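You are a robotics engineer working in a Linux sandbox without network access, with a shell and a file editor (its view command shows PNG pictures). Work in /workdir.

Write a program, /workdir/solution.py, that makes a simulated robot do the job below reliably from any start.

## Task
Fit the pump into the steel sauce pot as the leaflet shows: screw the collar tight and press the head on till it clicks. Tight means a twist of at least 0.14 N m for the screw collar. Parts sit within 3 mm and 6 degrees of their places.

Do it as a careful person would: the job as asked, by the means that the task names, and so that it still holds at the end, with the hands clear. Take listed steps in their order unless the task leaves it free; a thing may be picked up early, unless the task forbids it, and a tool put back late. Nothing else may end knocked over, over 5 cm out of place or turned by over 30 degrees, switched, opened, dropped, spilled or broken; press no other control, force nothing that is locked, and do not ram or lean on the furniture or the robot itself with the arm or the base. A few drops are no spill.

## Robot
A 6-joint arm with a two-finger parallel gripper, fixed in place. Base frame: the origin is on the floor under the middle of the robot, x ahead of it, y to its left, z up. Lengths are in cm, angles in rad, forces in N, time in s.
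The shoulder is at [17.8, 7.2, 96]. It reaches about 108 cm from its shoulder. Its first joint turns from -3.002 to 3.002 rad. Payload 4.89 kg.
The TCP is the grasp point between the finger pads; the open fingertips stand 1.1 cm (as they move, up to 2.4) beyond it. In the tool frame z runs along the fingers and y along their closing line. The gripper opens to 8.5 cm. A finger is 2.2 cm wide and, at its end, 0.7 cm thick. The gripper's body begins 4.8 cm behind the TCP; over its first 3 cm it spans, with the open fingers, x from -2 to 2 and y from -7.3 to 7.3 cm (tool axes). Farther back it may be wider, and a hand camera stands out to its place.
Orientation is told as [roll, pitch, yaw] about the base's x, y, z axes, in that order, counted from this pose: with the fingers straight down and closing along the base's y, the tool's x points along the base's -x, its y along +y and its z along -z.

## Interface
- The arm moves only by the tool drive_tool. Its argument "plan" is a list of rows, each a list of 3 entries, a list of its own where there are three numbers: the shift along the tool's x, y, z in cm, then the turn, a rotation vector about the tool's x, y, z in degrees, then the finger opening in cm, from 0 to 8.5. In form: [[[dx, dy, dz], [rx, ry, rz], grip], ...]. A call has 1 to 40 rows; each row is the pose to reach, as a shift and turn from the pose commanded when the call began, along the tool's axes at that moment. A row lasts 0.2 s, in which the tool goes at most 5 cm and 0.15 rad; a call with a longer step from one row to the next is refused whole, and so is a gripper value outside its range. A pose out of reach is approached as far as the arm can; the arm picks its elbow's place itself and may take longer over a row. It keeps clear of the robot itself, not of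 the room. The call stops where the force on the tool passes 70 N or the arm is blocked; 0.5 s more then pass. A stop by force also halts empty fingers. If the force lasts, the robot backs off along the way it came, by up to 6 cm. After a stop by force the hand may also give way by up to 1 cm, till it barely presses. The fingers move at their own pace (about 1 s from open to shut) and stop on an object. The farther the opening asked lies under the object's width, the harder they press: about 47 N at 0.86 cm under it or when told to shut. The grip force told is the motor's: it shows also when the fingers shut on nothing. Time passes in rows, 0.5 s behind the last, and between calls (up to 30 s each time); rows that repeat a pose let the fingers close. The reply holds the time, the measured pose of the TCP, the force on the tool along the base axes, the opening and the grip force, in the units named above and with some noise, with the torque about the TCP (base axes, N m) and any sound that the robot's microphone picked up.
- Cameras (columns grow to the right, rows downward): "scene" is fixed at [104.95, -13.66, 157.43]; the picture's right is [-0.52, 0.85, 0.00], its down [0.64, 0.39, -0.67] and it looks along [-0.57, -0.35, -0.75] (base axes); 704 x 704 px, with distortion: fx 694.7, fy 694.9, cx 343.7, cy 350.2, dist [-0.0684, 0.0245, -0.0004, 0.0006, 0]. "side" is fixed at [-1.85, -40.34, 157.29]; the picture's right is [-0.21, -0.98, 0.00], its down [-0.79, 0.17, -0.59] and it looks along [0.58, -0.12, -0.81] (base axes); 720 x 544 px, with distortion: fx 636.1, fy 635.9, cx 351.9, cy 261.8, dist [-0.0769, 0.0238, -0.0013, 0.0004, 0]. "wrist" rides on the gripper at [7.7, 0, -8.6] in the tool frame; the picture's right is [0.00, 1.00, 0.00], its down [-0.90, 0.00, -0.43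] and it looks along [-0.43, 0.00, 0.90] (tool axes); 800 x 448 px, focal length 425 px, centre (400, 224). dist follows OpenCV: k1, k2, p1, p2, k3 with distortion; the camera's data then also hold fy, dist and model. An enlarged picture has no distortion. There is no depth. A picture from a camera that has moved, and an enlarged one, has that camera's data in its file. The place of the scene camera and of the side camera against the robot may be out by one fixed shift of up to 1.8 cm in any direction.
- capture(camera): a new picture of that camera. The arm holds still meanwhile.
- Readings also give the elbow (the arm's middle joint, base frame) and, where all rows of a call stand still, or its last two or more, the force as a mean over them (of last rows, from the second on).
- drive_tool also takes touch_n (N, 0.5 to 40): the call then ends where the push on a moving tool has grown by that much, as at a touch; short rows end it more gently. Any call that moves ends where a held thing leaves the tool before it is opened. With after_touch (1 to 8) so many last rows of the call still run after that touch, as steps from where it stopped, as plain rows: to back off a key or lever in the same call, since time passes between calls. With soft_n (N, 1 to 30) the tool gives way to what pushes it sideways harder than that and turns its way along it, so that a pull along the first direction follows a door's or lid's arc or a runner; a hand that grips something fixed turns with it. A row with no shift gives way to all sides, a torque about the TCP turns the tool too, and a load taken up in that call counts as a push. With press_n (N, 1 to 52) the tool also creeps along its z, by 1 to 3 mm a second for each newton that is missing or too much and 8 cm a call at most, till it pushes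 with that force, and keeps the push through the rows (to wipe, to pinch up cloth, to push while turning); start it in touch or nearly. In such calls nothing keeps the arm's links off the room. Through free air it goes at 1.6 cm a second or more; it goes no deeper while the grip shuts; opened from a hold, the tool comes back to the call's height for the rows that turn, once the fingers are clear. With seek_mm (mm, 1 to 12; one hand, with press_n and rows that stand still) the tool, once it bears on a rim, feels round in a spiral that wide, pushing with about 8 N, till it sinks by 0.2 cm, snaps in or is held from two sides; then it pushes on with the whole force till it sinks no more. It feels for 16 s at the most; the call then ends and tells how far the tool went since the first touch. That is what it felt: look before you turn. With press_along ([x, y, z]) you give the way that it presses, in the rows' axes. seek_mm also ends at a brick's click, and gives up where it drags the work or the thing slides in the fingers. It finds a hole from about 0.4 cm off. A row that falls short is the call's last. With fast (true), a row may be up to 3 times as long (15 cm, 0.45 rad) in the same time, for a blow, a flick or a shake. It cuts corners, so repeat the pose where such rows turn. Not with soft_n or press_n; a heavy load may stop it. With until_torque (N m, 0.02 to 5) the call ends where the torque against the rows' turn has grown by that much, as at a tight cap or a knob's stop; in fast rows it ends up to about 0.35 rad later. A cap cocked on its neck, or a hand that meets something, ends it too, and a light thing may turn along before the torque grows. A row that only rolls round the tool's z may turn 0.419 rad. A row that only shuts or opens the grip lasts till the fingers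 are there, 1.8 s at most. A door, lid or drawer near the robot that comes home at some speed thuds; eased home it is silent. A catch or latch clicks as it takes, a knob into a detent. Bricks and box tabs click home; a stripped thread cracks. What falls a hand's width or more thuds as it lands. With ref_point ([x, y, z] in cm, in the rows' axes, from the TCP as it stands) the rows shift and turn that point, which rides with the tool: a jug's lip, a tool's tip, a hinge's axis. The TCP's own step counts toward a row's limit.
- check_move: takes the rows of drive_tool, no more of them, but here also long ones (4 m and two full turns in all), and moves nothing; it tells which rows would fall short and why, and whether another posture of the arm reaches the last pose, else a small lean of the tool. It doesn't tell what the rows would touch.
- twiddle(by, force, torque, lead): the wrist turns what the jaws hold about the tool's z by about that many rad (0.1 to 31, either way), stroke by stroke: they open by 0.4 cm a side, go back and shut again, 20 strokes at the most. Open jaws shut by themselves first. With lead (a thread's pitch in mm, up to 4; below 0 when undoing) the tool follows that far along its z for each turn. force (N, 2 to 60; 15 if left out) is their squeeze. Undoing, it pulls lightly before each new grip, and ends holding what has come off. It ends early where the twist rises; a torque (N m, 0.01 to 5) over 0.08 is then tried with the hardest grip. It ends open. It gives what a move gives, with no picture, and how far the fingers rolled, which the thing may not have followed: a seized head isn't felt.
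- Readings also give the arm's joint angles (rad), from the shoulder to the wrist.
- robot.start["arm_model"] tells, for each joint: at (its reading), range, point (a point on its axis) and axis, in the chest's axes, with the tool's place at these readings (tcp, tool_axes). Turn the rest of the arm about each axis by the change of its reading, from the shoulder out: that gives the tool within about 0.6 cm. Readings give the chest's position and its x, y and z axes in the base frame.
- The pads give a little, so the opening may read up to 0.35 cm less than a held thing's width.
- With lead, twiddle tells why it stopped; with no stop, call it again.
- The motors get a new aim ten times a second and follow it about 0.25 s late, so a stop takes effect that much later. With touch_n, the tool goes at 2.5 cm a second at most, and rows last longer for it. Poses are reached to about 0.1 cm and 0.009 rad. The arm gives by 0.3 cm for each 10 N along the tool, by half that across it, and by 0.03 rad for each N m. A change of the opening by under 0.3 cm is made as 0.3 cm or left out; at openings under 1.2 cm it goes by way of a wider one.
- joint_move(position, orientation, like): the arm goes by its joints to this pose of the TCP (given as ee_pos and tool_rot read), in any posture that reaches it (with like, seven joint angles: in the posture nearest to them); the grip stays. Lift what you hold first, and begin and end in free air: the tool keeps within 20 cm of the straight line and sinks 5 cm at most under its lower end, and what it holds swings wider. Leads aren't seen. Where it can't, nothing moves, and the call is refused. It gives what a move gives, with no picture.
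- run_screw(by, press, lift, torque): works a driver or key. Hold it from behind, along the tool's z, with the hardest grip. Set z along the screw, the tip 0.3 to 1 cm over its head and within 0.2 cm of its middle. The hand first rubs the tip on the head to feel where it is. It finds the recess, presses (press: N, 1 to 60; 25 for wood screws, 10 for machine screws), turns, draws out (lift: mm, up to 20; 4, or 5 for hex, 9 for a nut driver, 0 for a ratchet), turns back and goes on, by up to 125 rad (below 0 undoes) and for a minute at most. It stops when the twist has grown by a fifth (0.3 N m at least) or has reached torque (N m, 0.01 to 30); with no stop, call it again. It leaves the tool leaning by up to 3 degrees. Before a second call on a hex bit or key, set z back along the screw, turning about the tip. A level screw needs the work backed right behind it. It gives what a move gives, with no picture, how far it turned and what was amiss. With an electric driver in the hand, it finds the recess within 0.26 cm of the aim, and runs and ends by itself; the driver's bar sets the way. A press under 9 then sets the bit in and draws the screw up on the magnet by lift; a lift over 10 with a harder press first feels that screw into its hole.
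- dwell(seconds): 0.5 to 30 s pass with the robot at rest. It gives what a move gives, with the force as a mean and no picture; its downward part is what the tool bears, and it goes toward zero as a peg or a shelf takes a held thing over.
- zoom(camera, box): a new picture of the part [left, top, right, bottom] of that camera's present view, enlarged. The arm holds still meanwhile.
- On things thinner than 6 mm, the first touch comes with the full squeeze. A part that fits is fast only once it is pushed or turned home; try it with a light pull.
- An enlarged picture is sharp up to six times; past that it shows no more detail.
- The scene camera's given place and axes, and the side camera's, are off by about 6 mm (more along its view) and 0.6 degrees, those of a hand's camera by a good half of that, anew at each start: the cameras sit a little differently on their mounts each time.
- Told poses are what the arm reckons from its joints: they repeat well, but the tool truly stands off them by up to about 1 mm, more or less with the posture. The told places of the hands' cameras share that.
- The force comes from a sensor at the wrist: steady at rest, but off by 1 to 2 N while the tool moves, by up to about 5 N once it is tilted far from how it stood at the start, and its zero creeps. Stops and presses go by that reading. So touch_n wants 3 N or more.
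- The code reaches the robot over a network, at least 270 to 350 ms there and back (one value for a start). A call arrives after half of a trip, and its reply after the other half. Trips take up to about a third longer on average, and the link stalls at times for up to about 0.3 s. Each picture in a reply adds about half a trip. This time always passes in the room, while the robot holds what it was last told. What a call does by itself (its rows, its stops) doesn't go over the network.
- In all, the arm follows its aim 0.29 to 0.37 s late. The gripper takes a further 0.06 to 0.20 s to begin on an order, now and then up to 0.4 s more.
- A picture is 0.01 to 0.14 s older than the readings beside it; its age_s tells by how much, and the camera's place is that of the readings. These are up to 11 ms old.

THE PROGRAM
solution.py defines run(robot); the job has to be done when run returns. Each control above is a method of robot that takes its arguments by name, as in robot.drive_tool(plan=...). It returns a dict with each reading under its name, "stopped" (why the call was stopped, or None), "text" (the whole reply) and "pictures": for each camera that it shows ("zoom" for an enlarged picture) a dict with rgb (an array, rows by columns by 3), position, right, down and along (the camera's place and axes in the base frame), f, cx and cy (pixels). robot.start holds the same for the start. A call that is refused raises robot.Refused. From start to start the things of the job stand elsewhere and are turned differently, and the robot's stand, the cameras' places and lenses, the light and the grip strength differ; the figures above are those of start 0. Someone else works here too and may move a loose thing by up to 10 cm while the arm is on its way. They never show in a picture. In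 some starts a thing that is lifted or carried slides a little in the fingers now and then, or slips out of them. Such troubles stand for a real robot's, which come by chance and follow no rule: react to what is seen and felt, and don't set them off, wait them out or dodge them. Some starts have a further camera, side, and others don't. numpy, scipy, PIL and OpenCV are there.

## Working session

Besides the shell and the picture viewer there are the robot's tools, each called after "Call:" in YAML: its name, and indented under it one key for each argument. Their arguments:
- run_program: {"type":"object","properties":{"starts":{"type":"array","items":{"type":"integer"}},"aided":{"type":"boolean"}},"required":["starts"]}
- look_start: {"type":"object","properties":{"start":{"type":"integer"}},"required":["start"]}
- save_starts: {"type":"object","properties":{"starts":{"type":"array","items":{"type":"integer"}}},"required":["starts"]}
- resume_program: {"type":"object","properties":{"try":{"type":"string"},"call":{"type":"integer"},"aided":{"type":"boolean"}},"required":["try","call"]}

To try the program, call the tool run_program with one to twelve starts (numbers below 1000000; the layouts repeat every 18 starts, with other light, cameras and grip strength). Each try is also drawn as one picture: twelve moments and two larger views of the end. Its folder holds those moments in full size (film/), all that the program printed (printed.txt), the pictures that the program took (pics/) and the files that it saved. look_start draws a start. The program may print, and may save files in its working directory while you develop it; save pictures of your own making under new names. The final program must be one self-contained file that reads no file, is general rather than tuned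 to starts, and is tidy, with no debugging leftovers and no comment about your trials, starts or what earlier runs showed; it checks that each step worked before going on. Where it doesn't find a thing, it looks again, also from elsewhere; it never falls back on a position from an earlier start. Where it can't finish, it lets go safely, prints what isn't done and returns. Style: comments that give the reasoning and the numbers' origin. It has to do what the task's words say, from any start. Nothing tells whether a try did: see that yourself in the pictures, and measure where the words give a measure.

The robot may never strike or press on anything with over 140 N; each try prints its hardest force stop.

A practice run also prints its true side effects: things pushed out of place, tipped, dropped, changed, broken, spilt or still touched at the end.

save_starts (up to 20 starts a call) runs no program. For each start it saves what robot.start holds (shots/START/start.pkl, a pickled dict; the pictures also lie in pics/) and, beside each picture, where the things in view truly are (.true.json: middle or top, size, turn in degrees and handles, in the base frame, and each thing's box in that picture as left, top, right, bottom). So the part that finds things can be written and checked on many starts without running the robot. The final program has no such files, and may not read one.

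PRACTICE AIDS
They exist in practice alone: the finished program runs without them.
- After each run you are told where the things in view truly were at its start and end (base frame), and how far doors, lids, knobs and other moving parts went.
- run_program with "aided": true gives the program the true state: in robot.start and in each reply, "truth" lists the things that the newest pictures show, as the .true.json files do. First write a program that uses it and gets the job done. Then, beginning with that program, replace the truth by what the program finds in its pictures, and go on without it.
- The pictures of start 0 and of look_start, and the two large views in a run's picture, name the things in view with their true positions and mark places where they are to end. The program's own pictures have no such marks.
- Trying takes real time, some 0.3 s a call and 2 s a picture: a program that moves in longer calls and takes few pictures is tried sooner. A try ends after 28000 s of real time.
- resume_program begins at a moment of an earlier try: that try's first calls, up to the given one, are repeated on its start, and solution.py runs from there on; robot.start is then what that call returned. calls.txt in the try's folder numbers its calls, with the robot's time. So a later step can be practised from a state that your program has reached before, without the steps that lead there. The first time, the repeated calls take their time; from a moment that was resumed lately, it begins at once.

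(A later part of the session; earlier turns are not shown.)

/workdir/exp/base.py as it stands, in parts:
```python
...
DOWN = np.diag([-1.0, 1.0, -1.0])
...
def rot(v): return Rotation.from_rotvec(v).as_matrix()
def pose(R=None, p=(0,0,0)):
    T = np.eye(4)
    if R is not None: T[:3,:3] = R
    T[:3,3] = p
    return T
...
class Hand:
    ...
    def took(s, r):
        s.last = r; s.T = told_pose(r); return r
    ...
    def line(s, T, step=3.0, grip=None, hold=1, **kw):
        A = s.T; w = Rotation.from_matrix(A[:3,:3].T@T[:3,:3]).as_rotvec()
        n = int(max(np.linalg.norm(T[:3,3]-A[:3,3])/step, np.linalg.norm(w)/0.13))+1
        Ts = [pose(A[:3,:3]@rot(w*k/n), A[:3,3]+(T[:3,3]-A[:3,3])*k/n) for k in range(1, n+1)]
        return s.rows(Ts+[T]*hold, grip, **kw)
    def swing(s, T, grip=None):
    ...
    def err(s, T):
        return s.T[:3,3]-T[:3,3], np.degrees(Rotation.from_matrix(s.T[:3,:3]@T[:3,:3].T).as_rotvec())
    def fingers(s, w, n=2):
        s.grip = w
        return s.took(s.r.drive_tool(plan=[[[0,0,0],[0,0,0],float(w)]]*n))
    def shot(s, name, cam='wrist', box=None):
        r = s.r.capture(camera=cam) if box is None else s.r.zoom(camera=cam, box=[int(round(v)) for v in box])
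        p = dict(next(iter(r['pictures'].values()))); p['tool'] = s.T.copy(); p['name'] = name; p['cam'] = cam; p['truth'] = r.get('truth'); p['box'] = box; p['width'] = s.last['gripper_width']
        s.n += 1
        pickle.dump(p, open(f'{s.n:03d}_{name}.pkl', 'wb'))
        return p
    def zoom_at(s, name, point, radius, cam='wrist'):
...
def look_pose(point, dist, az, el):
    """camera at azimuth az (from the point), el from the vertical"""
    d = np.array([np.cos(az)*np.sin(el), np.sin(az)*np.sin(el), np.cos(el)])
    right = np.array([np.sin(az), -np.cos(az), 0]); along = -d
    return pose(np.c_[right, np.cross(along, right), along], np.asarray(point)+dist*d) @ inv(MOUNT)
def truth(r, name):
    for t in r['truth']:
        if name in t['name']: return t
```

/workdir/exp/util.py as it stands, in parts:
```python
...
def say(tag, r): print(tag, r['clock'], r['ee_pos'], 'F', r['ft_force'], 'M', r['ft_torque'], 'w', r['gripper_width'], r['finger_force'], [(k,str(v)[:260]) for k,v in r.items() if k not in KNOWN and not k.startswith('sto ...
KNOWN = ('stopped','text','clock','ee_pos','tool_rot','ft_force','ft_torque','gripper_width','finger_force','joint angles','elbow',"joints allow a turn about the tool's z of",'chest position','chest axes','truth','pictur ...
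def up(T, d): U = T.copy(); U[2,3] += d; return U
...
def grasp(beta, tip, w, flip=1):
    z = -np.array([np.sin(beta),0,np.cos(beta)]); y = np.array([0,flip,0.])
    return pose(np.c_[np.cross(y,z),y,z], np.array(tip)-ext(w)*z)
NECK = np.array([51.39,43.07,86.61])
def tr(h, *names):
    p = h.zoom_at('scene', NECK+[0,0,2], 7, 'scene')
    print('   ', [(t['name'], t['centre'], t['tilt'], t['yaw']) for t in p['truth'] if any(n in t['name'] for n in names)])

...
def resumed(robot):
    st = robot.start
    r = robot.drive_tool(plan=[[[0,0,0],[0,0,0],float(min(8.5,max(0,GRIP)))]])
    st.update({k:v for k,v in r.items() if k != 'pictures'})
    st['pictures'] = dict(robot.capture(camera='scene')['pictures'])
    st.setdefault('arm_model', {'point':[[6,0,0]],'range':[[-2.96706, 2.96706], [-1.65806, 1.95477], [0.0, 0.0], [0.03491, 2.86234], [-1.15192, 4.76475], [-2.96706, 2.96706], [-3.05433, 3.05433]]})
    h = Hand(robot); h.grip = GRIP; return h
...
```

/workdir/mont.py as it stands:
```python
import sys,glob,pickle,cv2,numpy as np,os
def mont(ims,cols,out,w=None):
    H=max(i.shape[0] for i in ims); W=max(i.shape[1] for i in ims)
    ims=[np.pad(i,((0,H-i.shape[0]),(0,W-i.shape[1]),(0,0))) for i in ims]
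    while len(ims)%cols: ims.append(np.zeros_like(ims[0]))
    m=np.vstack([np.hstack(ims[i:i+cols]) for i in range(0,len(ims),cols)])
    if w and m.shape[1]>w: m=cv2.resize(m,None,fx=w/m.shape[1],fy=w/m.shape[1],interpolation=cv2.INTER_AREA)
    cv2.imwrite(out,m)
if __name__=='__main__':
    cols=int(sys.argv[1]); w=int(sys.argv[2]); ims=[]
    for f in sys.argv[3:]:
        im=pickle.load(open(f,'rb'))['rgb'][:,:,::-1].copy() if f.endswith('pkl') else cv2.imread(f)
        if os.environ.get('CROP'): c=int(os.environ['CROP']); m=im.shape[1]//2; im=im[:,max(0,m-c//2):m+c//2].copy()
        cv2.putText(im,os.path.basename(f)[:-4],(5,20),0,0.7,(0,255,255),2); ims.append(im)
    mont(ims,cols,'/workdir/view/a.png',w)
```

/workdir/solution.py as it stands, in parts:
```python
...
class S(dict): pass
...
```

Call:
resume_program:
  try: "005_start8"
  call: 70
  aided: true

```text
start 8: the program ran to its end; ended at 222 s after 27 calls; force stops 0; side effects: none; picture: runs/006_start8/film.png
truly, at the start (base frame, cm): steel sauce pot middle [51.4, 43.1, 80.3], turned -10.0 degrees; pump barrel middle [29.3, 63.9, 75.3], turned 141.0 degrees; pump spring middle [50.3, 63.9, 75.8], turned -51.0 degrees; pump plunger middle [41.1, 61.7, 77.3], turned 132.0 degrees; screw collar middle [32.2, 49.7, 75.7], turned 77.0 degrees; pump head middle [51.3, 24.3, 75.5], turned 3.0 degrees
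truly, at the end (base frame, cm): steel sauce pot middle [51.4, 43.1, 80.3], turned -10.0 degrees; pump barrel middle [51.4, 43.1, 82.6], turned 113.0 degrees; pump spring middle [51.5, 43.0, 84.0], turned -34.0 degrees; pump plunger middle [51.4, 43.1, 89.1], turned 132.0 degrees; screw collar middle [51.4, 43.1, 87.0], turned 113.0 degrees; pump head middle [51.3, 24.3, 75.5], turned 3.0 degrees; leaflet middle [73.9, 63.9, 87.3], turned -77.0 degrees; pump parts stand middle [41.8, 76.0, 76.2], turned -90.0 degrees
['stopped', 'text', 'clock', 'ee_pos', 'tool_rot', 'ft_force', 'ft_torque', 'gripper_width', 'finger_force', 'joint angles', 'elbow', 'chest position', 'chest axes', '3.25 times; it has an f, cx and cy of its own', 'truth', 'pictures', 'arm_model']
 down 123.5 [32.26, 49.77, 77.35] F [-0.4, 0.0, 0.5] M [0.01, -0.07, 0.0] w 7.03 0.0 []
close 125.7 [32.26, 49.76, 77.36] F [-0.2, -0.3, 0.7] M [0.04, -0.05, 0.0] w 4.87 37.8 [('mean force', '[-0.17, -0.07, 0.6]')]
lift 128.9 [32.24, 49.66, 98.35] F [-0.1, -0.2, -0.5] M [0.03, -0.02, 0.0] w 4.87 37.8 []
over 133.8 [51.31, 43.09, 96.85] F [0.2, -0.1, 0.9] M [0.03, 0.03, -0.01] w 4.83 36.3 []
(array([-0.08 ,  0.02 ,  0.082]), array([-0.241,  0.088, -0.125]))
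    [('screw collar', [51.2, 43.0, 95.2], 0, 80.0)]
STOPPED stopped in row 9: the force on the tool changed by
in 139.1 [51.44, 43.13, 89.26] F [0.3, -0.5, 1.3] M [0.05, -0.03, 0.0] w 4.83 36.9 []
    [('screw collar', [51.4, 43.1, 87.6], 0, 80.0)]
tw 157.9 [51.39, 43.06, 89.13] F [-0.3, 0.0, 0.5] M [0.01, -0.06, 0.02] w 7.16 0.1 [('mean force', '[-0.17, 0.03, 0.33]'), ('fingers rolled', '3.002'), ('strokes', '3')]
[0.004, -0.005, -0.146]
    [('steel sauce pot', [51.4, 43.1, 80.3], 0, -10.0), ('screw collar', [51.4, 43.1, 87.4], 0, -91.0)]
tw 176.7 [51.41, 43.05, 89.02] F [-0.1, 0.1, 0.3] M [0.0, -0.03, 0.01] w 7.16 0.1 [('mean force', '[-0.02, -0.13, 0.22]'), ('fingers rolled', '3.002'), ('strokes', '3')]
[0.007, -0.005, -1.056]
    [('steel sauce pot', [51.4, 43.1, 80.3], 0, -10.0), ('screw collar', [51.4, 43.1, 87.3], 0, 97.0)]
tw 195.0 [51.33, 43.0, 88.9] F [0.4, -0.3, 0.6] M [0.02, 0.06, -0.01] w 7.12 0.0 [('mean force', '[0.28, 0.04, 0.49]'), ('fingers rolled', '3.002'), ('strokes', '2')]
[0.004, 0.002, -1.967]
    [('steel sauce pot', [51.4, 43.1, 80.3], 0, -10.0), ('screw collar', [51.4, 43.1, 87.2], 0, -75.0)]
tw 221.6 [51.4, 43.05, 88.84] F [0.0, -0.4, 0.4] M [0.07, -0.02, 0.0] w 7.12 0.1 [('mean force', '[0.07, -0.27, 0.31]'), ('fingers rolled', '3.002'), ('strokes', '3')]
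[-0.009, -0.002, -1.833]
    [('steel sauce pot', [51.4, 43.1, 80.3], 0, -10.0), ('screw collar', [51.4, 43.1, 87.0], 0, 113.0)]
```

```bash
cd /workdir; cat > exp/e4.py <<'EOF'
GRIP = 7.15
def run(robot):
    h = resumed(robot); rad = np.arctan2(NECK[1], NECK[0]-6)
    r = h.took(robot.twiddle(by=9.0, force=25, torque=0.2, lead=3.0)); say('tw', r); print(r['text'][:300]); tr(h,'collar','pot')
    h.grip = 7
    R = rot([0,0,rad+1.2])@DOWN
    T = pose(R, [*NECK[:2], h.T[2,3]]); h.swing(T); h.line(T); say('close', h.fingers(3.9, 4))
    for k in range(10):
        r = h.took(robot.drive_tool(plan=[[[0,0,0],[0,0,0.6],3.9]]*8)); print(k, r['tool_rot'][2], r['ft_torque'], r['mean force'] if 'mean force' in r else '', r.get('sound'), [k for k in r if k not in KNOWN])
    tr(h,'collar','pot')
    say('open', h.fingers(7))
    h.line(up(h.T,10))
    G = grasp(0, [0,0,3.1-1.2], 3.76)
    T = pose(rot([0,0,-1.526+np.pi]), [51.2,26.57,74])@G
    h.swing(up(T,22), grip=6); h.line(up(T,4)); h.line(up(T,2)); say(' down', h.line(T, touch_n=6)); say('close', h.fingers(2.8)); h.shot('held')
    say('lift', h.line(up(T,22))); h.shot('held')
    P = pose(rot([0,0,np.radians(-100)+np.pi]), [*NECK[:2], 92.4+1])
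    h.line(up(P@G,2)); h.shot('over'); say('over', h.line(P@G)); print(h.err(P@G)); h.shot('over'); tr(h,'head')
    say('in', h.line(up(P@G,-4), touch_n=4, step=1)); h.shot('in'); tr(h,'head','plunger')
EOF
cat exp/base.py exp/util.py exp/e4.py > solution.py; tail -3 runs/006_start8/calls.txt
```

```text
95 195.3 s zoom
96 221.6 s twiddle
97 221.9 s zoom
```

Call:
resume_program:
  try: "006_start8"
  call: 97
  aided: true

```text
start 8: the program ran to its end; ended at 307 s after 36 calls; force stops 0; side effects: sp head is still touched; picture: runs/007_start8/film.png
truly, at the start (base frame, cm): steel sauce pot middle [51.4, 43.1, 80.3], turned -10.0 degrees; pump barrel middle [29.3, 63.9, 75.3], turned 141.0 degrees; pump spring middle [50.3, 63.9, 75.8], turned -51.0 degrees; pump plunger middle [41.1, 61.7, 77.3], turned 132.0 degrees; screw collar middle [32.2, 49.7, 75.7], turned 77.0 degrees; pump head middle [51.3, 24.3, 75.5], turned 3.0 degrees
truly, at the end (base frame, cm): steel sauce pot middle [51.4, 43.0, 80.3], turned -10.0 degrees; pump barrel middle [51.4, 43.1, 82.6], turned 113.0 degrees; pump plunger middle [51.4, 43.1, 89.1], turned 132.0 degrees; screw collar middle [51.4, 43.0, 87.0], turned 77.0 degrees; pump head middle [51.0, 40.8, 93.8], turned -10.0 degrees; leaflet middle [73.9, 63.9, 87.3], turned -77.0 degrees; pump parts stand middle [41.8, 76.0, 76.2], turned -90.0 degrees
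tw 248.6 [51.41, 43.07, 88.9] F [0.4, 0.2, 0.5] M [-0.01, 0.05, -0.01] w 7.16 0.0 [('mean force', '[0.13, 0.05, 0.36]'), ('fingers rolled', '0.332'), ('strokes', '2')]
clock: 248.6
ee_pos: [51.41, 43.07, 88.9]
tool_rot: [0.002, 0.002, 0.871]
ft_force: [0.4, 0.2, 0.5]
mean force: [0.13, 0.05, 0.36]
ft_torque: [-0.01, 0.05, -0.01]
gripper_width: 7.16
finger_force: 0.0
joint angles: [0.543, 0.443, 0.0, 1.7, 2.142, 1.569, -0.328]
elbow: [21.3, 10.0, 134.38]
chest posi
    [('steel sauce pot', [51.4, 43.0, 80.3], 0, -10.0), ('screw collar', [51.4, 43.0, 87.0], 0, 83.0)]
close 255.5 [51.41, 43.04, 88.93] F [-0.2, -0.7, 0.7] M [0.06, 0.06, -0.03] w 4.87 40.7 [('mean force', '[-0.04, -0.3, 0.79]')]
0 1.953 [0.03, 0.04, 0.18] [0.34, -0.35, 0.5] None ['mean force']
1 1.943 [-0.03, -0.01, 0.23] [0.19, -0.45, 0.45] None ['mean force']
2 1.932 [0.02, 0.02, 0.22] [0.21, -0.33, 0.41] None ['mean force']
3 1.922 [0.02, 0.02, 0.23] [0.17, -0.43, 0.3] None ['mean force']
4 1.911 [0.06, -0.02, 0.22] [0.07, -0.45, 0.34] None ['mean force']
5 1.901 [0.08, 0.08, 0.23] [0.41, -0.51, 0.28] None ['mean force']
6 1.89 [0.09, 0.05, 0.22] [0.37, -0.49, 0.24] None ['mean force']
7 1.88 [0.02, 0.05, 0.22] [0.39, -0.13, 0.31] None ['mean force']
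8 1.869 [0.0, 0.0, 0.21] [0.25, -0.13, 0.4] None ['mean force']
9 1.859 [0.0, 0.08, 0.21] [0.45, -0.2, 0.22] None ['mean force']
    [('steel sauce pot', [51.4, 43.0, 80.3], 0, -10.0), ('screw collar', [51.4, 43.0, 87.0], 0, 77.0)]
open 283.2 [51.41, 43.04, 88.92] F [0.1, -0.3, 0.2] M [0.06, 0.01, -0.03] w 6.99 0.1 [('mean force', '[0.39, -0.01, 0.21]')]
 down 292.9 [51.21, 26.62, 78.02] F [0.4, 0.0, 0.6] M [-0.01, 0.02, -0.02] w 6.01 0.0 []
close 295.4 [51.22, 26.61, 78.06] F [0.2, 0.0, 0.7] M [0.0, 0.03, -0.01] w 3.76 42.4 [('mean force', '[0.39, 0.06, 0.91]')]
lift 298.7 [51.08, 26.56, 100.05] F [0.2, 0.5, -0.2] M [-0.06, 0.01, -0.03] w 3.76 42.5 []
over 303.4 [51.42, 43.02, 97.46] F [0.1, 0.1, 0.5] M [-0.01, 0.01, -0.03] w 3.76 42.4 []
(array([ 0.03 , -0.05 ,  0.014]), array([-0.143, -0.149, -0.072]))
    [('pump head', [51.0, 40.7, 95.0], 0, -10.0)]
STOPPED stopped in row 3: the force on the tool changed by
in 306.1 [51.38, 43.11, 96.35] F [0.4, 0.1, 1.5] M [-0.01, 0.04, -0.02] w 3.76 42.3 []
    [('pump plunger', [51.4, 43.1, 89.1], 0, 132.0), ('pump head', [51.0, 40.8, 93.8], 0, -10.0)]
```

```bash
cd /workdir; cat > exp/e5.py <<'EOF'
GRIP = 2.8
def short(tag, r): print(tag, r['ee_pos'], r['tool_rot'][2], r.get('mean force', r['ft_force']), r['ft_torque'][2], r['gripper_width'], [(k,str(v)[:200]) for k,v in r.items() if k not in KNOWN and k!='mean force'])
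def run(robot):
    h = resumed(robot); rad = np.arctan2(NECK[1], NECK[0]-6)
    for k in range(16):
        r = h.took(robot.drive_tool(plan=[[[0,0,0.2],[0,0,0],2.8]]*4)); short(k, r)
        if r['mean force'][2] > 45: break
    tr(h,'head','plunger','collar')
    for k in range(5):
        r = h.took(robot.drive_tool(plan=[[[0,0,-0.35],[0,0,0],2.8]]*4)); short(k, r)
        if r['mean force'][2] < -2: break
    say('open', h.fingers(6)); tr(h,'head','plunger','collar')
    h.line(up(h.T,8))
    for az, el in [(120,5),(230,55)]:
        h.swing(look_pose(NECK+[0,0,4.5], 24, rad+np.radians(az), np.radians(el)), grip=8.5); h.zoom_at('after', NECK+[0,0,3], 5.6)
EOF
cat exp/base.py exp/util.py exp/e5.py > solution.py; tail -3 runs/007_start8/calls.txt
```

```text
131 306.1 s drive_tool
132 306.5 s capture
133 307.1 s zoom
```

Call:
resume_program:
  try: "007_start8"
  call: 133
  aided: true

```text
start 8: the program ran to its end; ended at 360 s after 31 calls; force stops 0; side effects: none; picture: runs/008_start8/film.png
truly, at the start (base frame, cm): steel sauce pot middle [51.4, 43.1, 80.3], turned -10.0 degrees; pump barrel middle [29.3, 63.9, 75.3], turned 141.0 degrees; pump spring middle [50.3, 63.9, 75.8], turned -51.0 degrees; pump plunger middle [41.1, 61.7, 77.3], turned 132.0 degrees; screw collar middle [32.2, 49.7, 75.7], turned 77.0 degrees; pump head middle [51.3, 24.3, 75.5], turned 3.0 degrees
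truly, at the end (base frame, cm): steel sauce pot middle [51.4, 43.0, 80.3], turned -10.0 degrees; pump plunger middle [51.4, 43.0, 89.1], turned 133.0 degrees; screw collar middle [51.4, 43.0, 87.0], turned 77.0 degrees; pump head middle [51.0, 40.8, 93.0], turned -10.0 degrees; leaflet middle [73.9, 63.9, 87.3], turned -77.0 degrees
0 [51.4, 43.14, 96.33] 1.395 [0.03, -0.3, 4.13] -0.02 3.76 []
1 [51.41, 43.13, 96.23] 1.395 [-0.18, -0.31, 7.63] -0.02 3.76 []
2 [51.43, 43.13, 96.18] 1.395 [-0.42, -0.32, 10.07] -0.02 3.76 []
3 [51.42, 43.11, 96.09] 1.395 [-0.27, 0.1, 12.85] -0.02 3.76 []
4 [51.49, 43.12, 95.95] 1.395 [-0.94, -0.83, 15.2] -0.01 3.76 []
5 [51.49, 43.09, 95.95] 1.395 [-0.11, 0.16, 17.74] -0.03 3.76 []
6 [51.45, 43.12, 95.9] 1.395 [-0.21, -0.33, 21.75] -0.02 3.76 []
7 [51.49, 43.16, 95.87] 1.395 [-1.89, -1.76, 25.67] -0.02 3.76 []
8 [51.48, 43.16, 95.84] 1.395 [-0.97, -1.36, 28.35] -0.02 3.76 []
9 [51.5, 43.16, 95.81] 1.395 [-1.77, -0.76, 31.95] -0.01 3.76 []
10 [51.52, 43.16, 95.76] 1.396 [-2.71, -1.01, 36.01] 0.0 3.76 []
11 [51.54, 43.2, 95.32] 1.395 [-0.91, 0.18, 30.54] -0.01 3.76 [('heard', 'snap')]
12 [51.54, 43.17, 95.32] 1.396 [-0.98, 0.71, 34.45] -0.01 3.76 []
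13 [51.52, 43.19, 95.31] 1.395 [-0.72, 0.02, 38.36] -0.01 3.76 []
14 [51.56, 43.17, 95.3] 1.396 [-1.68, 0.03, 42.4] -0.01 3.72 []
15 [51.55, 43.21, 95.28] 1.396 [-1.69, -0.53, 46.19] 0.0 3.72 []
    [('pump plunger', [51.5, 43.1, 89.0], 2, 133.0), ('screw collar', [51.4, 43.0, 87.0], 0, 77.0), ('pump head', [51.1, 40.9, 92.9], 2, -10.0)]
0 [51.56, 43.23, 95.28] 1.395 [-0.46, -0.44, 38.8] -0.01 3.72 []
1 [51.58, 43.2, 95.29] 1.396 [-0.63, 0.81, 32.6] -0.02 3.72 []
2 [51.56, 43.18, 95.3] 1.395 [0.46, 1.05, 24.45] -0.01 3.72 []
3 [51.49, 43.18, 95.31] 1.394 [1.42, 0.9, 17.66] -0.02 3.72 []
4 [51.51, 43.16, 95.32] 1.394 [1.03, 0.99, 11.68] -0.03 3.72 []
open 348.0 [51.49, 43.15, 95.34] F [0.5, 0.2, 0.5] M [-0.04, 0.07, -0.03] w 6.01 0.0 [('mean force', '[0.15, 0.09, 0.53]')]
    [('pump plunger', [51.4, 43.0, 89.1], 0, 133.0), ('screw collar', [51.4, 43.0, 87.0], 0, 77.0), ('pump head', [51.0, 40.8, 93.0], 1, -10.0)]
```

```bash
cd /workdir; sed -n 96,108p runs/007_start8/calls.txt; cat > exp/e6.py <<'EOF'
GRIP = 3.9
def short(tag, r): print(tag, r['ee_pos'][2], r['tool_rot'][2], r['ft_torque'][2], r['gripper_width'], [(k,str(v)[:200]) for k,v in r.items() if k not in KNOWN and k!='mean force'])
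def run(robot):
    h = resumed(robot); rad = np.arctan2(NECK[1], NECK[0]-6)
    for k in range(3):
        r = h.took(robot.drive_tool(plan=[[[0,0,0],[0,0,-4],3.9]]*3)); short(k, r)
    tr(h,'pot','collar')
    r = h.took(robot.drive_tool(plan=[[[0,0,0],[0,0,k*1.5],3.9] for k in range(1,30)], until_torque=0.35)); short('ut', r); print(r['stopped'])
    tr(h,'pot','collar')
    for k in range(20):
        r = h.took(robot.drive_tool(plan=[[[0,0,0],[0,0,5],3.9]]*3)); short(k, r)
        if k%5==4: tr(h,'pot','collar')
EOF
cat exp/base.py exp/util.py exp/e6.py > solution.py
```

```text
96 222.7 s twiddle
97 223.0 s zoom
98 224.3 s drive_tool
99 224.7 s capture
100 248.6 s twiddle
101 248.9 s zoom
102 251.8 s drive_tool
103 253.2 s drive_tool
104 255.5 s drive_tool
105 258.1 s drive_tool
106 260.6 s drive_tool
107 263.2 s drive_tool
108 265.7 s drive_tool
```

Call:
resume_program:
  try: "007_start8"
  call: 105
  aided: true

```text
start 8: the program ran to its end; ended at 305 s after 32 calls; force stops 0; side effects: sp collar is still touched; picture: runs/009_start8/film.png
truly, at the start (base frame, cm): steel sauce pot middle [51.4, 43.1, 80.3], turned -10.0 degrees; pump barrel middle [29.3, 63.9, 75.3], turned 141.0 degrees; pump spring middle [50.3, 63.9, 75.8], turned -51.0 degrees; pump plunger middle [41.1, 61.7, 77.3], turned 132.0 degrees; screw collar middle [32.2, 49.7, 75.7], turned 77.0 degrees; pump head middle [51.3, 24.3, 75.5], turned 3.0 degrees
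truly, at the end (base frame, cm): steel sauce pot middle [51.4, 43.1, 80.3], turned -104.0 degrees; pump barrel middle [51.5, 43.0, 82.6], turned 19.0 degrees; pump plunger middle [51.5, 43.1, 89.1], turned 38.0 degrees; screw collar middle [51.4, 43.1, 87.0], turned -18.0 degrees; pump head middle [51.3, 24.3, 75.5], turned 3.0 degrees; leaflet middle [73.9, 63.9, 87.3], turned -77.0 degrees; pump parts stand middle [41.8, 76.0, 76.2], turned -90.0 degrees
0 88.93 2.01 -0.22 4.87 []
1 88.93 2.082 -0.18 4.87 []
2 88.94 2.152 -0.16 4.87 []
    [('steel sauce pot', [51.4, 43.0, 80.3], 0, -10.0), ('screw collar', [51.4, 43.0, 87.0], 0, 94.0)]
ut 88.92 1.84 -0.28 4.87 [('stopped in row 14', 'the torque grew by the amount asked; the commanded pose is now the measured one')]
stopped in row 14: the torque grew by the amount asked; the commanded pose is now the measured one
    [('steel sauce pot', [51.4, 43.0, 80.3], 0, -12.0), ('screw collar', [51.4, 43.0, 87.0], 0, 76.0)]
0 88.92 1.768 0.26 4.87 []
1 88.92 1.681 0.34 4.87 []
2 88.91 1.594 0.36 4.87 []
3 88.91 1.508 0.34 4.87 []
4 88.89 1.421 0.21 4.87 []
    [('steel sauce pot', [51.3, 43.0, 80.3], 0, -33.0), ('screw collar', [51.3, 43.0, 87.0], 0, 53.0)]
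5 88.89 1.33 0.21 4.87 []
6 88.9 1.246 0.45 4.87 []
7 88.89 1.159 0.23 4.87 []
8 88.88 1.073 0.33 4.87 []
9 88.88 0.979 0.2 4.87 []
    [('steel sauce pot', [51.3, 43.0, 80.3], 0, -57.0), ('screw collar', [51.3, 43.0, 87.0], 0, 30.0)]
10 88.87 0.896 0.25 4.87 []
11 88.86 0.808 0.41 4.87 []
12 88.86 0.717 0.13 4.87 []
13 88.86 0.629 0.12 4.87 []
14 88.86 0.541 0.13 4.87 []
    [('steel sauce pot', [51.4, 43.0, 80.3], 0, -80.0), ('screw collar', [51.4, 43.0, 87.0], 0, 6.0)]
15 88.86 0.457 0.13 4.87 []
16 88.86 0.372 0.12 4.87 []
17 88.86 0.278 0.15 4.87 []
18 88.86 0.19 0.14 4.87 []
19 88.86 0.105 0.14 4.87 []
    [('steel sauce pot', [51.4, 43.1, 80.3], 0, -104.0), ('screw collar', [51.4, 43.1, 87.0], 0, -18.0)]
```

```bash
cd /workdir
cat > /tmp/a.py <<'EOF'
import pickle,json,glob,numpy as np
np.set_printoptions(precision=0,suppress=True,linewidth=200)
L={}
for i in range(18):
    seen={}
    for j in (i,i+18):
      for c in ('scene','side','wrist'):
        for o in json.load(open(f'shots/{j}/pics/000_{c}.true.json'))['things']: seen.setdefault(o['name'],o)
    L[i]=seen
pickle.dump(L,open('truth18.pkl','wb'))
out=[]
for i in list(range(36))+[1004,50009]:
    s=pickle.load(open(f'shots/{i}/start.pkl','rb')); p=s['pictures']['scene']
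    c=p['position']+p['along']*(78-p['position'][2])/p['along'][2]
    P=np.array([o['centre'] for k,o in L[i%18].items() if k.startswith(('pump','screw','steel'))])
    out.append(f"{i}: {c[:2]} pot {np.linalg.norm(P[0,:2]-c[:2]):.0f} far {np.linalg.norm(P[:,:2]-c[:2],axis=1).max():.0f}")
print('; '.join(out))
EOF
python3 /tmp/a.py
```

```text
0: [ 45. -51.] pot 6 far 43; 1: [ 62. -46.] pot 11 far 26; 2: [ 68. -52.] pot 22 far 22; 3: [ 50. -57.] pot 10 far 38; 4: [ 44. -37.] pot 11 far 38; 5: [45. 56.] pot 7 far 27; 6: [ 45. -61.] pot 2 far 41; 7: [41. 30.] pot 20 far 38; 8: [47. 47.] pot 6 far 24; 9: [ 52. -57.] pot 27 far 29; 10: [ 82. -37.] pot 20 far 42; 11: [48. 41.] pot 11 far 45; 12: [49. 30.] pot 21 far 31; 13: [63. 77.] pot 17 far 43; 14: [ 52. -62.] pot 12 far 27; 15: [44. 47.] pot 13 far 21; 16: [43. 56.] pot 5 far 32; 17: [42. 51.] pot 10 far 31; 18: [ 58. -45.] pot 8 far 33; 19: [ 51. -54.] pot 13 far 33; 20: [ 42. -54.] pot 12 far 47; 21: [ 76. -41.] pot 20 far 38; 22: [ 55. -58.] pot 13 far 37; 23: [46. 55.] pot 8 far 28; 24: [ 46. -63.] pot 3 far 40; 25: [45. 56.] pot 16 far 27; 26: [45. 39.] pot 8 far 29; 27: [ 44. -50.] pot 19 far 29; 28: [ 62. -49.] pot 7 far 30; 29: [46. 57.] pot 7 far 29; 30: [48. 39.] pot 17 far 23; 31: [44. 54.] pot 13 far 21; 32: [ 45. -60.] pot 5 far 28; 33: [45. 44.] pot 14 far 24; 34: [30. 48.] pot 11 far 39; 35: [41. 53.] pot 10 far 29; 1004: [ 47. -57.] pot 6 far 26; 50009: [44. 59.] pot 6 far 25
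```

```bash
cd /workdir; cat > exp/e7.py <<'EOF'
def run(robot):
    h = Hand(robot); S = robot.start; p = S['pictures']['scene']
    c = p['position']+p['along']*(78-p['position'][2])/p['along'][2]
    pot = np.array(truth(S,'pot')['centre'])
    az0 = np.arctan2(c[1], c[0]-6); az = np.arctan2(pot[1], pot[0]-6)
    U = h.T.copy(); U[2,3] = max(U[2,3], 110); h.line(U)
    for a, r, z, el in [(az0,48,124,17),(az-0.36,45,121,17),(az-0.25,68,119,17),(az+0.25,68,119,17),(az+0.36,45,121,17)]:
        el = np.radians(el); d = (z-74)/np.cos(el); R = r+d*np.sin(el)
        T = look_pose([6+R*np.cos(a), R*np.sin(a), 74], d, a+np.pi, el)
        h.swing(T); h.shot('survey')
EOF
cat exp/base.py exp/e7.py > solution.py
```

```text
(no output)
```

Call:
run_program:
  starts: [36,37,38,39,40,41,42,43,44]
  aided: true

```text
start 36: the program ran to its end; ended at 17 s after 11 calls; force stops 0; side effects: none; picture: runs/010_start36/film.png
truly, at the start (base frame, cm): steel sauce pot middle [50.3, -47.6, 80.3], turned -138.0 degrees; pump barrel middle [85.7, -62.6, 75.3], turned -173.0 degrees; pump spring middle [62.0, -53.2, 75.8], turned 160.0 degrees; pump plunger middle [53.2, -73.3, 77.3], turned -63.0 degrees; screw collar middle [33.1, -43.9, 75.7], turned -5.0 degrees; pump head middle [28.1, -57.9, 75.5], turned 172.0 degrees; leaflet middle [42.9, -89.1, 87.3], turned 179.0 degrees; fountain crown middle [-8.5, -61.8, 75.3], turned 0.0 degrees
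truly, at the end (base frame, cm): steel sauce pot middle [50.3, -47.6, 80.3], turned -138.0 degrees; pump barrel middle [85.7, -62.6, 75.3], turned -173.0 degrees; pump spring middle [62.0, -53.2, 75.8], turned 160.0 degrees; pump plunger middle [53.2, -73.3, 77.3], turned -63.0 degrees; screw collar middle [33.1, -43.9, 75.7], turned -5.0 degrees; pump head middle [28.1, -57.9, 75.5], turned 172.0 degrees

start 37: the program ran to its end; ended at 17 s after 11 calls; force stops 0; side effects: none; picture: runs/010_start37/film.png
truly, at the start (base frame, cm): steel sauce pot middle [52.8, -40.6, 80.3], turned -149.0 degrees; pump barrel middle [83.2, -48.0, 75.3], turned 118.0 degrees; pump spring middle [57.4, -53.2, 75.8], turned 45.0 degrees; pump plunger middle [56.6, -58.2, 77.3], turned -106.0 degrees; screw collar middle [37.8, -54.6, 75.7], turned -128.0 degrees; pump head middle [36.6, -45.6, 75.5], turned 128.0 degrees
truly, at the end (base frame, cm): steel sauce pot middle [52.8, -40.6, 80.3], turned -149.0 degrees; pump barrel middle [83.2, -48.0, 75.3], turned 118.0 degrees; pump spring middle [57.4, -53.2, 75.8], turned 45.0 degrees; pump plunger middle [56.6, -58.2, 77.3], turned -106.0 degrees; screw collar middle [37.8, -54.6, 75.7], turned -128.0 degrees; pump head middle [36.6, -45.6, 75.5], turned 128.0 degrees

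start 38: the program ran to its end; ended at 16 s after 11 calls; force stops 0; side effects: none; picture: runs/010_start38/film.png
truly, at the start (base frame, cm): steel sauce pot middle [47.6, -43.7, 80.3], turned -177.0 degrees; pump barrel middle [76.3, -49.6, 75.3], turned 26.0 degrees; pump spring middle [51.7, -53.3, 75.8], turned -164.0 degrees; pump plunger middle [88.2, -45.1, 77.3], turned -153.0 degrees; screw collar middle [59.6, -58.6, 75.7], turned 163.0 degrees; pump head middle [50.0, -63.1, 75.5], turned 103.0 degrees
truly, at the end (base frame, cm): steel sauce pot middle [47.6, -43.7, 80.3], turned -177.0 degrees; pump barrel middle [76.3, -49.6, 75.3], turned 26.0 degrees; pump spring middle [51.7, -53.3, 75.8], turned -164.0 degrees; pump plunger middle [88.2, -45.1, 77.3], turned -153.0 degrees; screw collar middle [59.6, -58.6, 75.7], turned 163.0 degrees; pump head middle [50.0, -63.1, 75.5], turned 103.0 degrees

start 39: the program ran to its end; ended at 17 s after 11 calls; force stops 0; side effects: none; picture: runs/010_start39/film.png
truly, at the start (base frame, cm): steel sauce pot middle [58.7, -51.3, 80.3], turned -115.0 degrees; pump barrel middle [67.2, -61.0, 75.3], turned 115.0 degrees; pump spring middle [83.0, -57.0, 75.8], turned 38.0 degrees; pump plunger middle [78.9, -32.9, 77.3], turned -67.0 degrees; screw collar middle [57.6, -37.4, 75.7], turned 30.0 degrees; pump head middle [42.7, -59.5, 75.5], turned -53.0 degrees
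truly, at the end (base frame, cm): steel sauce pot middle [58.7, -51.3, 80.3], turned -115.0 degrees; pump barrel middle [67.2, -61.0, 75.3], turned 115.0 degrees; pump spring middle [83.0, -57.0, 75.8], turned 38.0 degrees; pump plunger middle [78.9, -32.9, 77.3], turned -67.0 degrees; screw collar middle [57.6, -37.4, 75.7], turned 30.0 degrees; pump head middle [42.7, -59.5, 75.5], turned -53.0 degrees

start 40: the program ran to its end; ended at 17 s after 11 calls; force stops 0; side effects: none; picture: runs/010_start40/film.png
truly, at the start (base frame, cm): steel sauce pot middle [45.4, -48.5, 80.3], turned -113.0 degrees; pump barrel middle [80.9, -46.7, 75.3], turned -135.0 degrees; pump spring middle [62.4, -26.8, 74.8], turned -176.0 degrees; pump plunger middle [47.3, -31.1, 77.3], turned 8.0 degrees; screw collar middle [32.3, -38.0, 75.7], turned 136.0 degrees; pump head middle [18.4, -51.2, 75.5], turned -77.0 degrees; pump parts stand middle [62.1, -33.6, 76.2], turned -169.0 degrees
truly, at the end (base frame, cm): steel sauce pot middle [45.4, -48.5, 80.3], turned -113.0 degrees; pump barrel middle [80.9, -46.7, 75.3], turned -135.0 degrees; pump spring middle [62.4, -26.8, 74.8], turned -176.0 degrees; pump plunger middle [47.3, -31.1, 77.3], turned 8.0 degrees; screw collar middle [32.3, -38.0, 75.7], turned 136.0 degrees; pump head middle [18.4, -51.2, 75.5], turned -77.0 degrees; pump parts stand middle [62.1, -33.6, 76.2], turned -169.0 degrees

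start 41: the program ran to its end; ended at 18 s after 11 calls; force stops 0; side effects: none; picture: runs/010_start41/film.png
truly, at the start (base frame, cm): steel sauce pot middle [37.9, 56.0, 80.3], turned 66.0 degrees; pump barrel middle [31.1, 74.0, 75.3], turned 160.0 degrees; pump spring middle [48.8, 69.3, 75.8], turned 103.0 degrees; pump plunger middle [49.7, 83.2, 78.3], turned 0.0 degrees; screw collar middle [53.0, 54.0, 75.7], turned 84.0 degrees; pump head middle [40.1, 37.3, 75.5], turned -129.0 degrees
truly, at the end (base frame, cm): steel sauce pot middle [37.9, 56.0, 80.3], turned 66.0 degrees; pump barrel middle [31.1, 74.0, 75.3], turned 160.0 degrees; pump spring middle [48.8, 69.3, 75.8], turned 103.0 degrees; pump plunger middle [49.7, 83.2, 78.3], turned 0.0 degrees; screw collar middle [53.0, 54.0, 75.7], turned 84.0 degrees; pump head middle [40.1, 37.3, 75.5], turned -129.0 degrees

start 42: the program ran to its end; ended at 17 s after 11 calls; force stops 0; side effects: none; picture: runs/010_start42/film.png
truly, at the start (base frame, cm): steel sauce pot middle [46.3, -60.5, 80.3], turned 5.0 degrees; pump barrel middle [65.1, -34.8, 75.3], turned -50.0 degrees; pump spring middle [58.3, -56.2, 75.8], turned -91.0 degrees; pump plunger middle [82.3, -45.3, 77.3], turned 24.0 degrees; screw collar middle [54.1, -46.6, 75.7], turned -28.0 degrees; pump head middle [36.2, -39.5, 75.5], turned -145.0 degrees
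truly, at the end (base frame, cm): steel sauce pot middle [46.3, -60.5, 80.3], turned 5.0 degrees; pump barrel middle [65.1, -34.8, 75.3], turned -50.0 degrees; pump spring middle [58.3, -56.2, 75.8], turned -91.0 degrees; pump plunger middle [82.3, -45.3, 77.3], turned 24.0 degrees; screw collar middle [54.1, -46.6, 75.7], turned -28.0 degrees; pump head middle [36.2, -39.5, 75.5], turned -145.0 degrees; pump parts stand middle [70.6, -42.1, 76.2], turned -175.0 degrees

start 43: the program ran to its end; ended at 17 s after 11 calls; force stops 0; side effects: none; picture: runs/010_start43/film.png
truly, at the start (base frame, cm): steel sauce pot middle [31.6, 47.2, 80.3], turned -140.0 degrees; pump barrel middle [31.6, 58.5, 75.3], turned -114.0 degrees; pump spring middle [51.0, 52.9, 75.8], turned 14.0 degrees; pump plunger middle [45.8, 38.4, 77.3], turned -163.0 degrees; screw collar middle [34.0, 31.7, 75.7], turned -35.0 degrees; pump head middle [43.7, 30.4, 75.5], turned 113.0 degrees; leaflet middle [72.3, 40.8, 87.3], turned -72.0 degrees; pump parts stand middle [40.9, 67.3, 76.2], turned -77.0 degrees
truly, at the end (base frame, cm): steel sauce pot middle [31.6, 47.2, 80.3], turned -140.0 degrees; pump barrel middle [31.6, 58.5, 75.3], turned -114.0 degrees; pump spring middle [51.0, 52.9, 75.8], turned 14.0 degrees; pump plunger middle [45.8, 38.4, 77.3], turned -163.0 degrees; screw collar middle [34.0, 31.7, 75.7], turned -35.0 degrees; pump head middle [43.7, 30.4, 75.5], turned 113.0 degrees

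start 44: the program ran to its end; ended at 18 s after 11 calls; force stops 0; side effects: none; picture: runs/010_start44/film.png
truly, at the start (base frame, cm): steel sauce pot middle [51.4, 43.1, 80.3], turned -10.0 degrees; pump barrel middle [29.3, 63.9, 75.3], turned 141.0 degrees; pump spring middle [50.3, 63.9, 75.8], turned -51.0 degrees; pump plunger middle [41.1, 61.7, 77.3], turned 132.0 degrees; screw collar middle [32.2, 49.7, 75.7], turned 77.0 degrees; pump head middle [51.3, 24.3, 75.5], turned 3.0 degrees; fountain crown middle [46.8, -3.5, 75.3], turned 90.0 degrees
truly, at the end (base frame, cm): steel sauce pot middle [51.4, 43.1, 80.3], turned -10.0 degrees; pump barrel middle [29.3, 63.9, 75.3], turned 141.0 degrees; pump spring middle [50.3, 63.9, 75.8], turned -51.0 degrees; pump plunger middle [41.1, 61.7, 77.3], turned 132.0 degrees; screw collar middle [32.2, 49.7, 75.7], turned 77.0 degrees; pump head middle [51.3, 24.3, 75.5], turned 3.0 degrees
```

Call:
run_program:
  starts: [45,46,47,48,49,50,51,52,53]
  aided: true

```text
start 45: the program ran to its end; ended at 18 s after 11 calls; force stops 0; side effects: none; picture: runs/011_start45/film.png
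truly, at the start (base frame, cm): steel sauce pot middle [25.3, -53.3, 80.3], turned 33.0 degrees; pump barrel middle [35.3, -43.1, 75.3], turned 120.0 degrees; pump spring middle [57.7, -44.5, 74.8], turned 117.0 degrees; pump plunger middle [54.2, -52.9, 74.8], turned 23.0 degrees; screw collar middle [27.7, -73.5, 75.7], turned 85.0 degrees; pump head middle [42.3, -63.7, 75.5], turned 10.0 degrees
truly, at the end (base frame, cm): steel sauce pot middle [25.3, -53.3, 80.3], turned 33.0 degrees; pump barrel middle [35.3, -43.1, 75.3], turned 120.0 degrees; pump spring middle [57.7, -44.5, 74.8], turned 117.0 degrees; pump plunger middle [54.2, -52.9, 74.8], turned 23.0 degrees; screw collar middle [27.7, -73.5, 75.7], turned 85.0 degrees; pump head middle [42.3, -63.7, 75.5], turned 10.0 degrees; pump parts stand middle [47.8, -45.6, 76.2], turned -153.0 degrees

start 46: the program ran to its end; ended at 17 s after 11 calls; force stops 0; side effects: none; picture: runs/011_start46/film.png
truly, at the start (base frame, cm): steel sauce pot middle [62.6, -42.0, 80.3], turned -42.0 degrees; pump barrel middle [90.4, -39.8, 76.2], turned 117.0 degrees; pump spring middle [74.7, -53.9, 75.8], turned -22.0 degrees; pump plunger middle [42.8, -53.9, 77.3], turned 169.0 degrees; screw collar middle [52.7, -60.3, 75.7], turned -99.0 degrees; pump head middle [66.0, -61.5, 75.5], turned 87.0 degrees
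truly, at the end (base frame, cm): steel sauce pot middle [62.6, -42.0, 80.3], turned -42.0 degrees; pump barrel middle [90.4, -39.8, 76.2], turned 117.0 degrees; pump spring middle [74.7, -53.9, 75.8], turned -22.0 degrees; pump plunger middle [42.8, -53.9, 77.3], turned 169.0 degrees; screw collar middle [52.7, -60.3, 75.7], turned -99.0 degrees; pump head middle [66.0, -61.5, 75.5], turned 87.0 degrees

start 47: the program ran to its end; ended at 16 s after 11 calls; force stops 0; side effects: none; picture: runs/011_start47/film.png
truly, at the start (base frame, cm): steel sauce pot middle [44.5, 50.9, 80.3], turned -109.0 degrees; pump barrel middle [36.0, 83.9, 75.3], turned 76.0 degrees; pump spring middle [41.1, 63.8, 76.8], turned -36.0 degrees; pump plunger middle [55.4, 36.6, 77.3], turned 9.0 degrees; screw collar middle [42.1, 33.5, 75.7], turned -37.0 degrees; pump head middle [30.2, 55.1, 75.5], turned -127.0 degrees; pump parts stand middle [46.8, 68.9, 76.2], turned -113.0 degrees
truly, at the end (base frame, cm): steel sauce pot middle [44.5, 50.9, 80.3], turned -109.0 degrees; pump barrel middle [36.0, 83.9, 75.3], turned 76.0 degrees; pump spring middle [41.1, 63.8, 76.8], turned -36.0 degrees; pump plunger middle [55.4, 36.6, 77.3], turned 9.0 degrees; screw collar middle [42.1, 33.5, 75.7], turned -37.0 degrees; pump head middle [30.2, 55.1, 75.5], turned -127.0 degrees

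start 48: the program ran to its end; ended at 16 s after 11 calls; force stops 0; side effects: none; picture: runs/011_start48/film.png
truly, at the start (base frame, cm): steel sauce pot middle [31.5, 43.3, 80.3], turned 88.0 degrees; pump barrel middle [45.5, 56.4, 75.3], turned -60.0 degrees; pump spring middle [43.1, 46.4, 75.8], turned 100.0 degrees; pump plunger middle [55.8, 60.7, 77.3], turned -13.0 degrees; screw collar middle [49.6, 41.7, 75.7], turned 56.0 degrees; pump head middle [38.0, 29.6, 75.5], turned -147.0 degrees; fountain crown middle [46.8, -3.5, 75.3], turned 90.0 degrees
truly, at the end (base frame, cm): steel sauce pot middle [31.5, 43.3, 80.3], turned 88.0 degrees; pump barrel middle [45.5, 56.4, 75.3], turned -60.0 degrees; pump spring middle [43.1, 46.4, 75.8], turned 100.0 degrees; pump plunger middle [55.8, 60.7, 77.3], turned -13.0 degrees; screw collar middle [49.6, 41.7, 75.7], turned 56.0 degrees; pump head middle [38.0, 29.6, 75.5], turned -147.0 degrees

start 49: the program ran to its end; ended at 17 s after 11 calls; force stops 0; side effects: none; picture: runs/011_start49/film.png
truly, at the start (base frame, cm): steel sauce pot middle [53.1, 63.5, 80.3], turned 90.0 degrees; pump barrel middle [47.5, 49.8, 75.3], turned -12.0 degrees; pump spring middle [28.3, 67.7, 75.8], turned 167.0 degrees; pump plunger middle [54.9, 54.2, 77.3], turned 78.0 degrees; screw collar middle [49.0, 36.2, 75.7], turned -9.0 degrees; pump head middle [35.9, 55.3, 75.5], turned -40.0 degrees
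truly, at the end (base frame, cm): steel sauce pot middle [53.1, 63.5, 80.3], turned 90.0 degrees; pump barrel middle [47.5, 49.8, 75.3], turned -12.0 degrees; pump spring middle [28.3, 67.7, 75.8], turned 167.0 degrees; pump plunger middle [54.9, 54.2, 77.3], turned 78.0 degrees; screw collar middle [49.0, 36.2, 75.7], turned -9.0 degrees; pump head middle [35.9, 55.3, 75.5], turned -40.0 degrees

start 50: the program ran to its end; ended at 18 s after 11 calls; force stops 0; side effects: none; picture: runs/011_start50/film.png
truly, at the start (base frame, cm): steel sauce pot middle [40.8, -57.7, 80.3], turned 169.0 degrees; pump barrel middle [72.8, -53.7, 75.6], turned 34.0 degrees; pump spring middle [61.8, -60.4, 75.8], turned 56.0 degrees; pump plunger middle [50.9, -46.5, 77.3], turned 3.0 degrees; screw collar middle [48.3, -72.3, 75.7], turned -103.0 degrees; pump head middle [27.3, -51.5, 75.5], turned 9.0 degrees
truly, at the end (base frame, cm): steel sauce pot middle [40.8, -57.7, 80.3], turned 169.0 degrees; pump barrel middle [72.8, -53.7, 75.6], turned 34.0 degrees; pump spring middle [61.8, -60.4, 75.8], turned 56.0 degrees; pump plunger middle [50.9, -46.5, 77.3], turned 3.0 degrees; screw collar middle [48.3, -72.3, 75.7], turned -103.0 degrees; pump head middle [27.3, -51.5, 75.5], turned 9.0 degrees

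start 51: the program ran to its end; ended at 16 s after 11 calls; force stops 0; side effects: none; picture: runs/011_start51/film.png
truly, at the start (base frame, cm): steel sauce pot middle [31.5, 43.4, 80.3], turned -172.0 degrees; pump barrel middle [52.4, 55.3, 75.3], turned -49.0 degrees; pump spring middle [33.9, 65.6, 75.8], turned -32.0 degrees; pump plunger middle [54.8, 55.5, 77.3], turned -128.0 degrees; screw collar middle [46.2, 40.4, 75.7], turned 41.0 degrees; pump head middle [49.9, 28.2, 75.5], turned -158.0 degrees
truly, at the end (base frame, cm): steel sauce pot middle [31.5, 43.4, 80.3], turned -172.0 degrees; pump barrel middle [52.4, 55.3, 75.3], turned -49.0 degrees; pump spring middle [33.9, 65.6, 75.8], turned -32.0 degrees; pump plunger middle [54.8, 55.5, 77.3], turned -128.0 degrees; screw collar middle [46.2, 40.4, 75.7], turned 41.0 degrees; pump head middle [49.9, 28.2, 75.5], turned -158.0 degrees

start 52: the program ran to its end; ended at 17 s after 11 calls; force stops 0; side effects: none; picture: runs/011_start52/film.png
truly, at the start (base frame, cm): steel sauce pot middle [40.8, 52.1, 80.3], turned 59.0 degrees; pump barrel middle [33.6, 86.5, 75.3], turned -77.0 degrees; pump spring middle [49.8, 67.3, 75.8], turned 141.0 degrees; pump plunger middle [41.0, 81.7, 77.3], turned -153.0 degrees; screw collar middle [28.0, 38.5, 75.7], turned -138.0 degrees; pump head middle [55.3, 46.8, 75.5], turned -83.0 degrees; fountain crown middle [46.8, -3.5, 75.3], turned 90.0 degrees; large tier middle [53.3, -18.0, 75.5], turned -90.0 degrees
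truly, at the end (base frame, cm): steel sauce pot middle [40.8, 52.1, 80.3], turned 59.0 degrees; pump barrel middle [33.6, 86.5, 75.3], turned -77.0 degrees; pump spring middle [49.8, 67.3, 75.8], turned 141.0 degrees; pump plunger middle [41.0, 81.7, 77.3], turned -153.0 degrees; screw collar middle [28.0, 38.5, 75.7], turned -138.0 degrees; pump head middle [55.3, 46.8, 75.5], turned -83.0 degrees

start 53: the program ran to its end; ended at 18 s after 11 calls; force stops 0; side effects: none; picture: runs/011_start53/film.png
truly, at the start (base frame, cm): steel sauce pot middle [51.6, 52.1, 80.3], turned 172.0 degrees; pump barrel middle [39.9, 59.7, 75.3], turned -155.0 degrees; pump spring middle [50.0, 72.0, 75.8], turned 122.0 degrees; pump plunger middle [31.3, 60.3, 77.3], turned -38.0 degrees; screw collar middle [30.5, 79.2, 75.7], turned 79.0 degrees; pump head middle [35.1, 34.1, 75.5], turned -8.0 degrees
truly, at the end (base frame, cm): steel sauce pot middle [51.6, 52.1, 80.3], turned 172.0 degrees; pump barrel middle [39.9, 59.7, 75.3], turned -155.0 degrees; pump spring middle [50.0, 72.0, 75.8], turned 122.0 degrees; pump plunger middle [31.3, 60.3, 77.3], turned -38.0 degrees; screw collar middle [30.5, 79.2, 75.7], turned 79.0 degrees; pump head middle [35.1, 34.1, 75.5], turned -8.0 degrees
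```

```bash
cd /workdir; python3 mont.py 3 1920 runs/010_start36/00[1345]*.pkl runs/010_start41/004*.pkl runs/010_start40/004*.pkl runs/011_start45/003*.pkl runs/011_start47/001*.pkl runs/011_start51/001*.pkl runs/011_start49/001*.pkl runs/010_start39/004*.pkl runs/011_start46/001*.pkl
```

```text
(no output)
```

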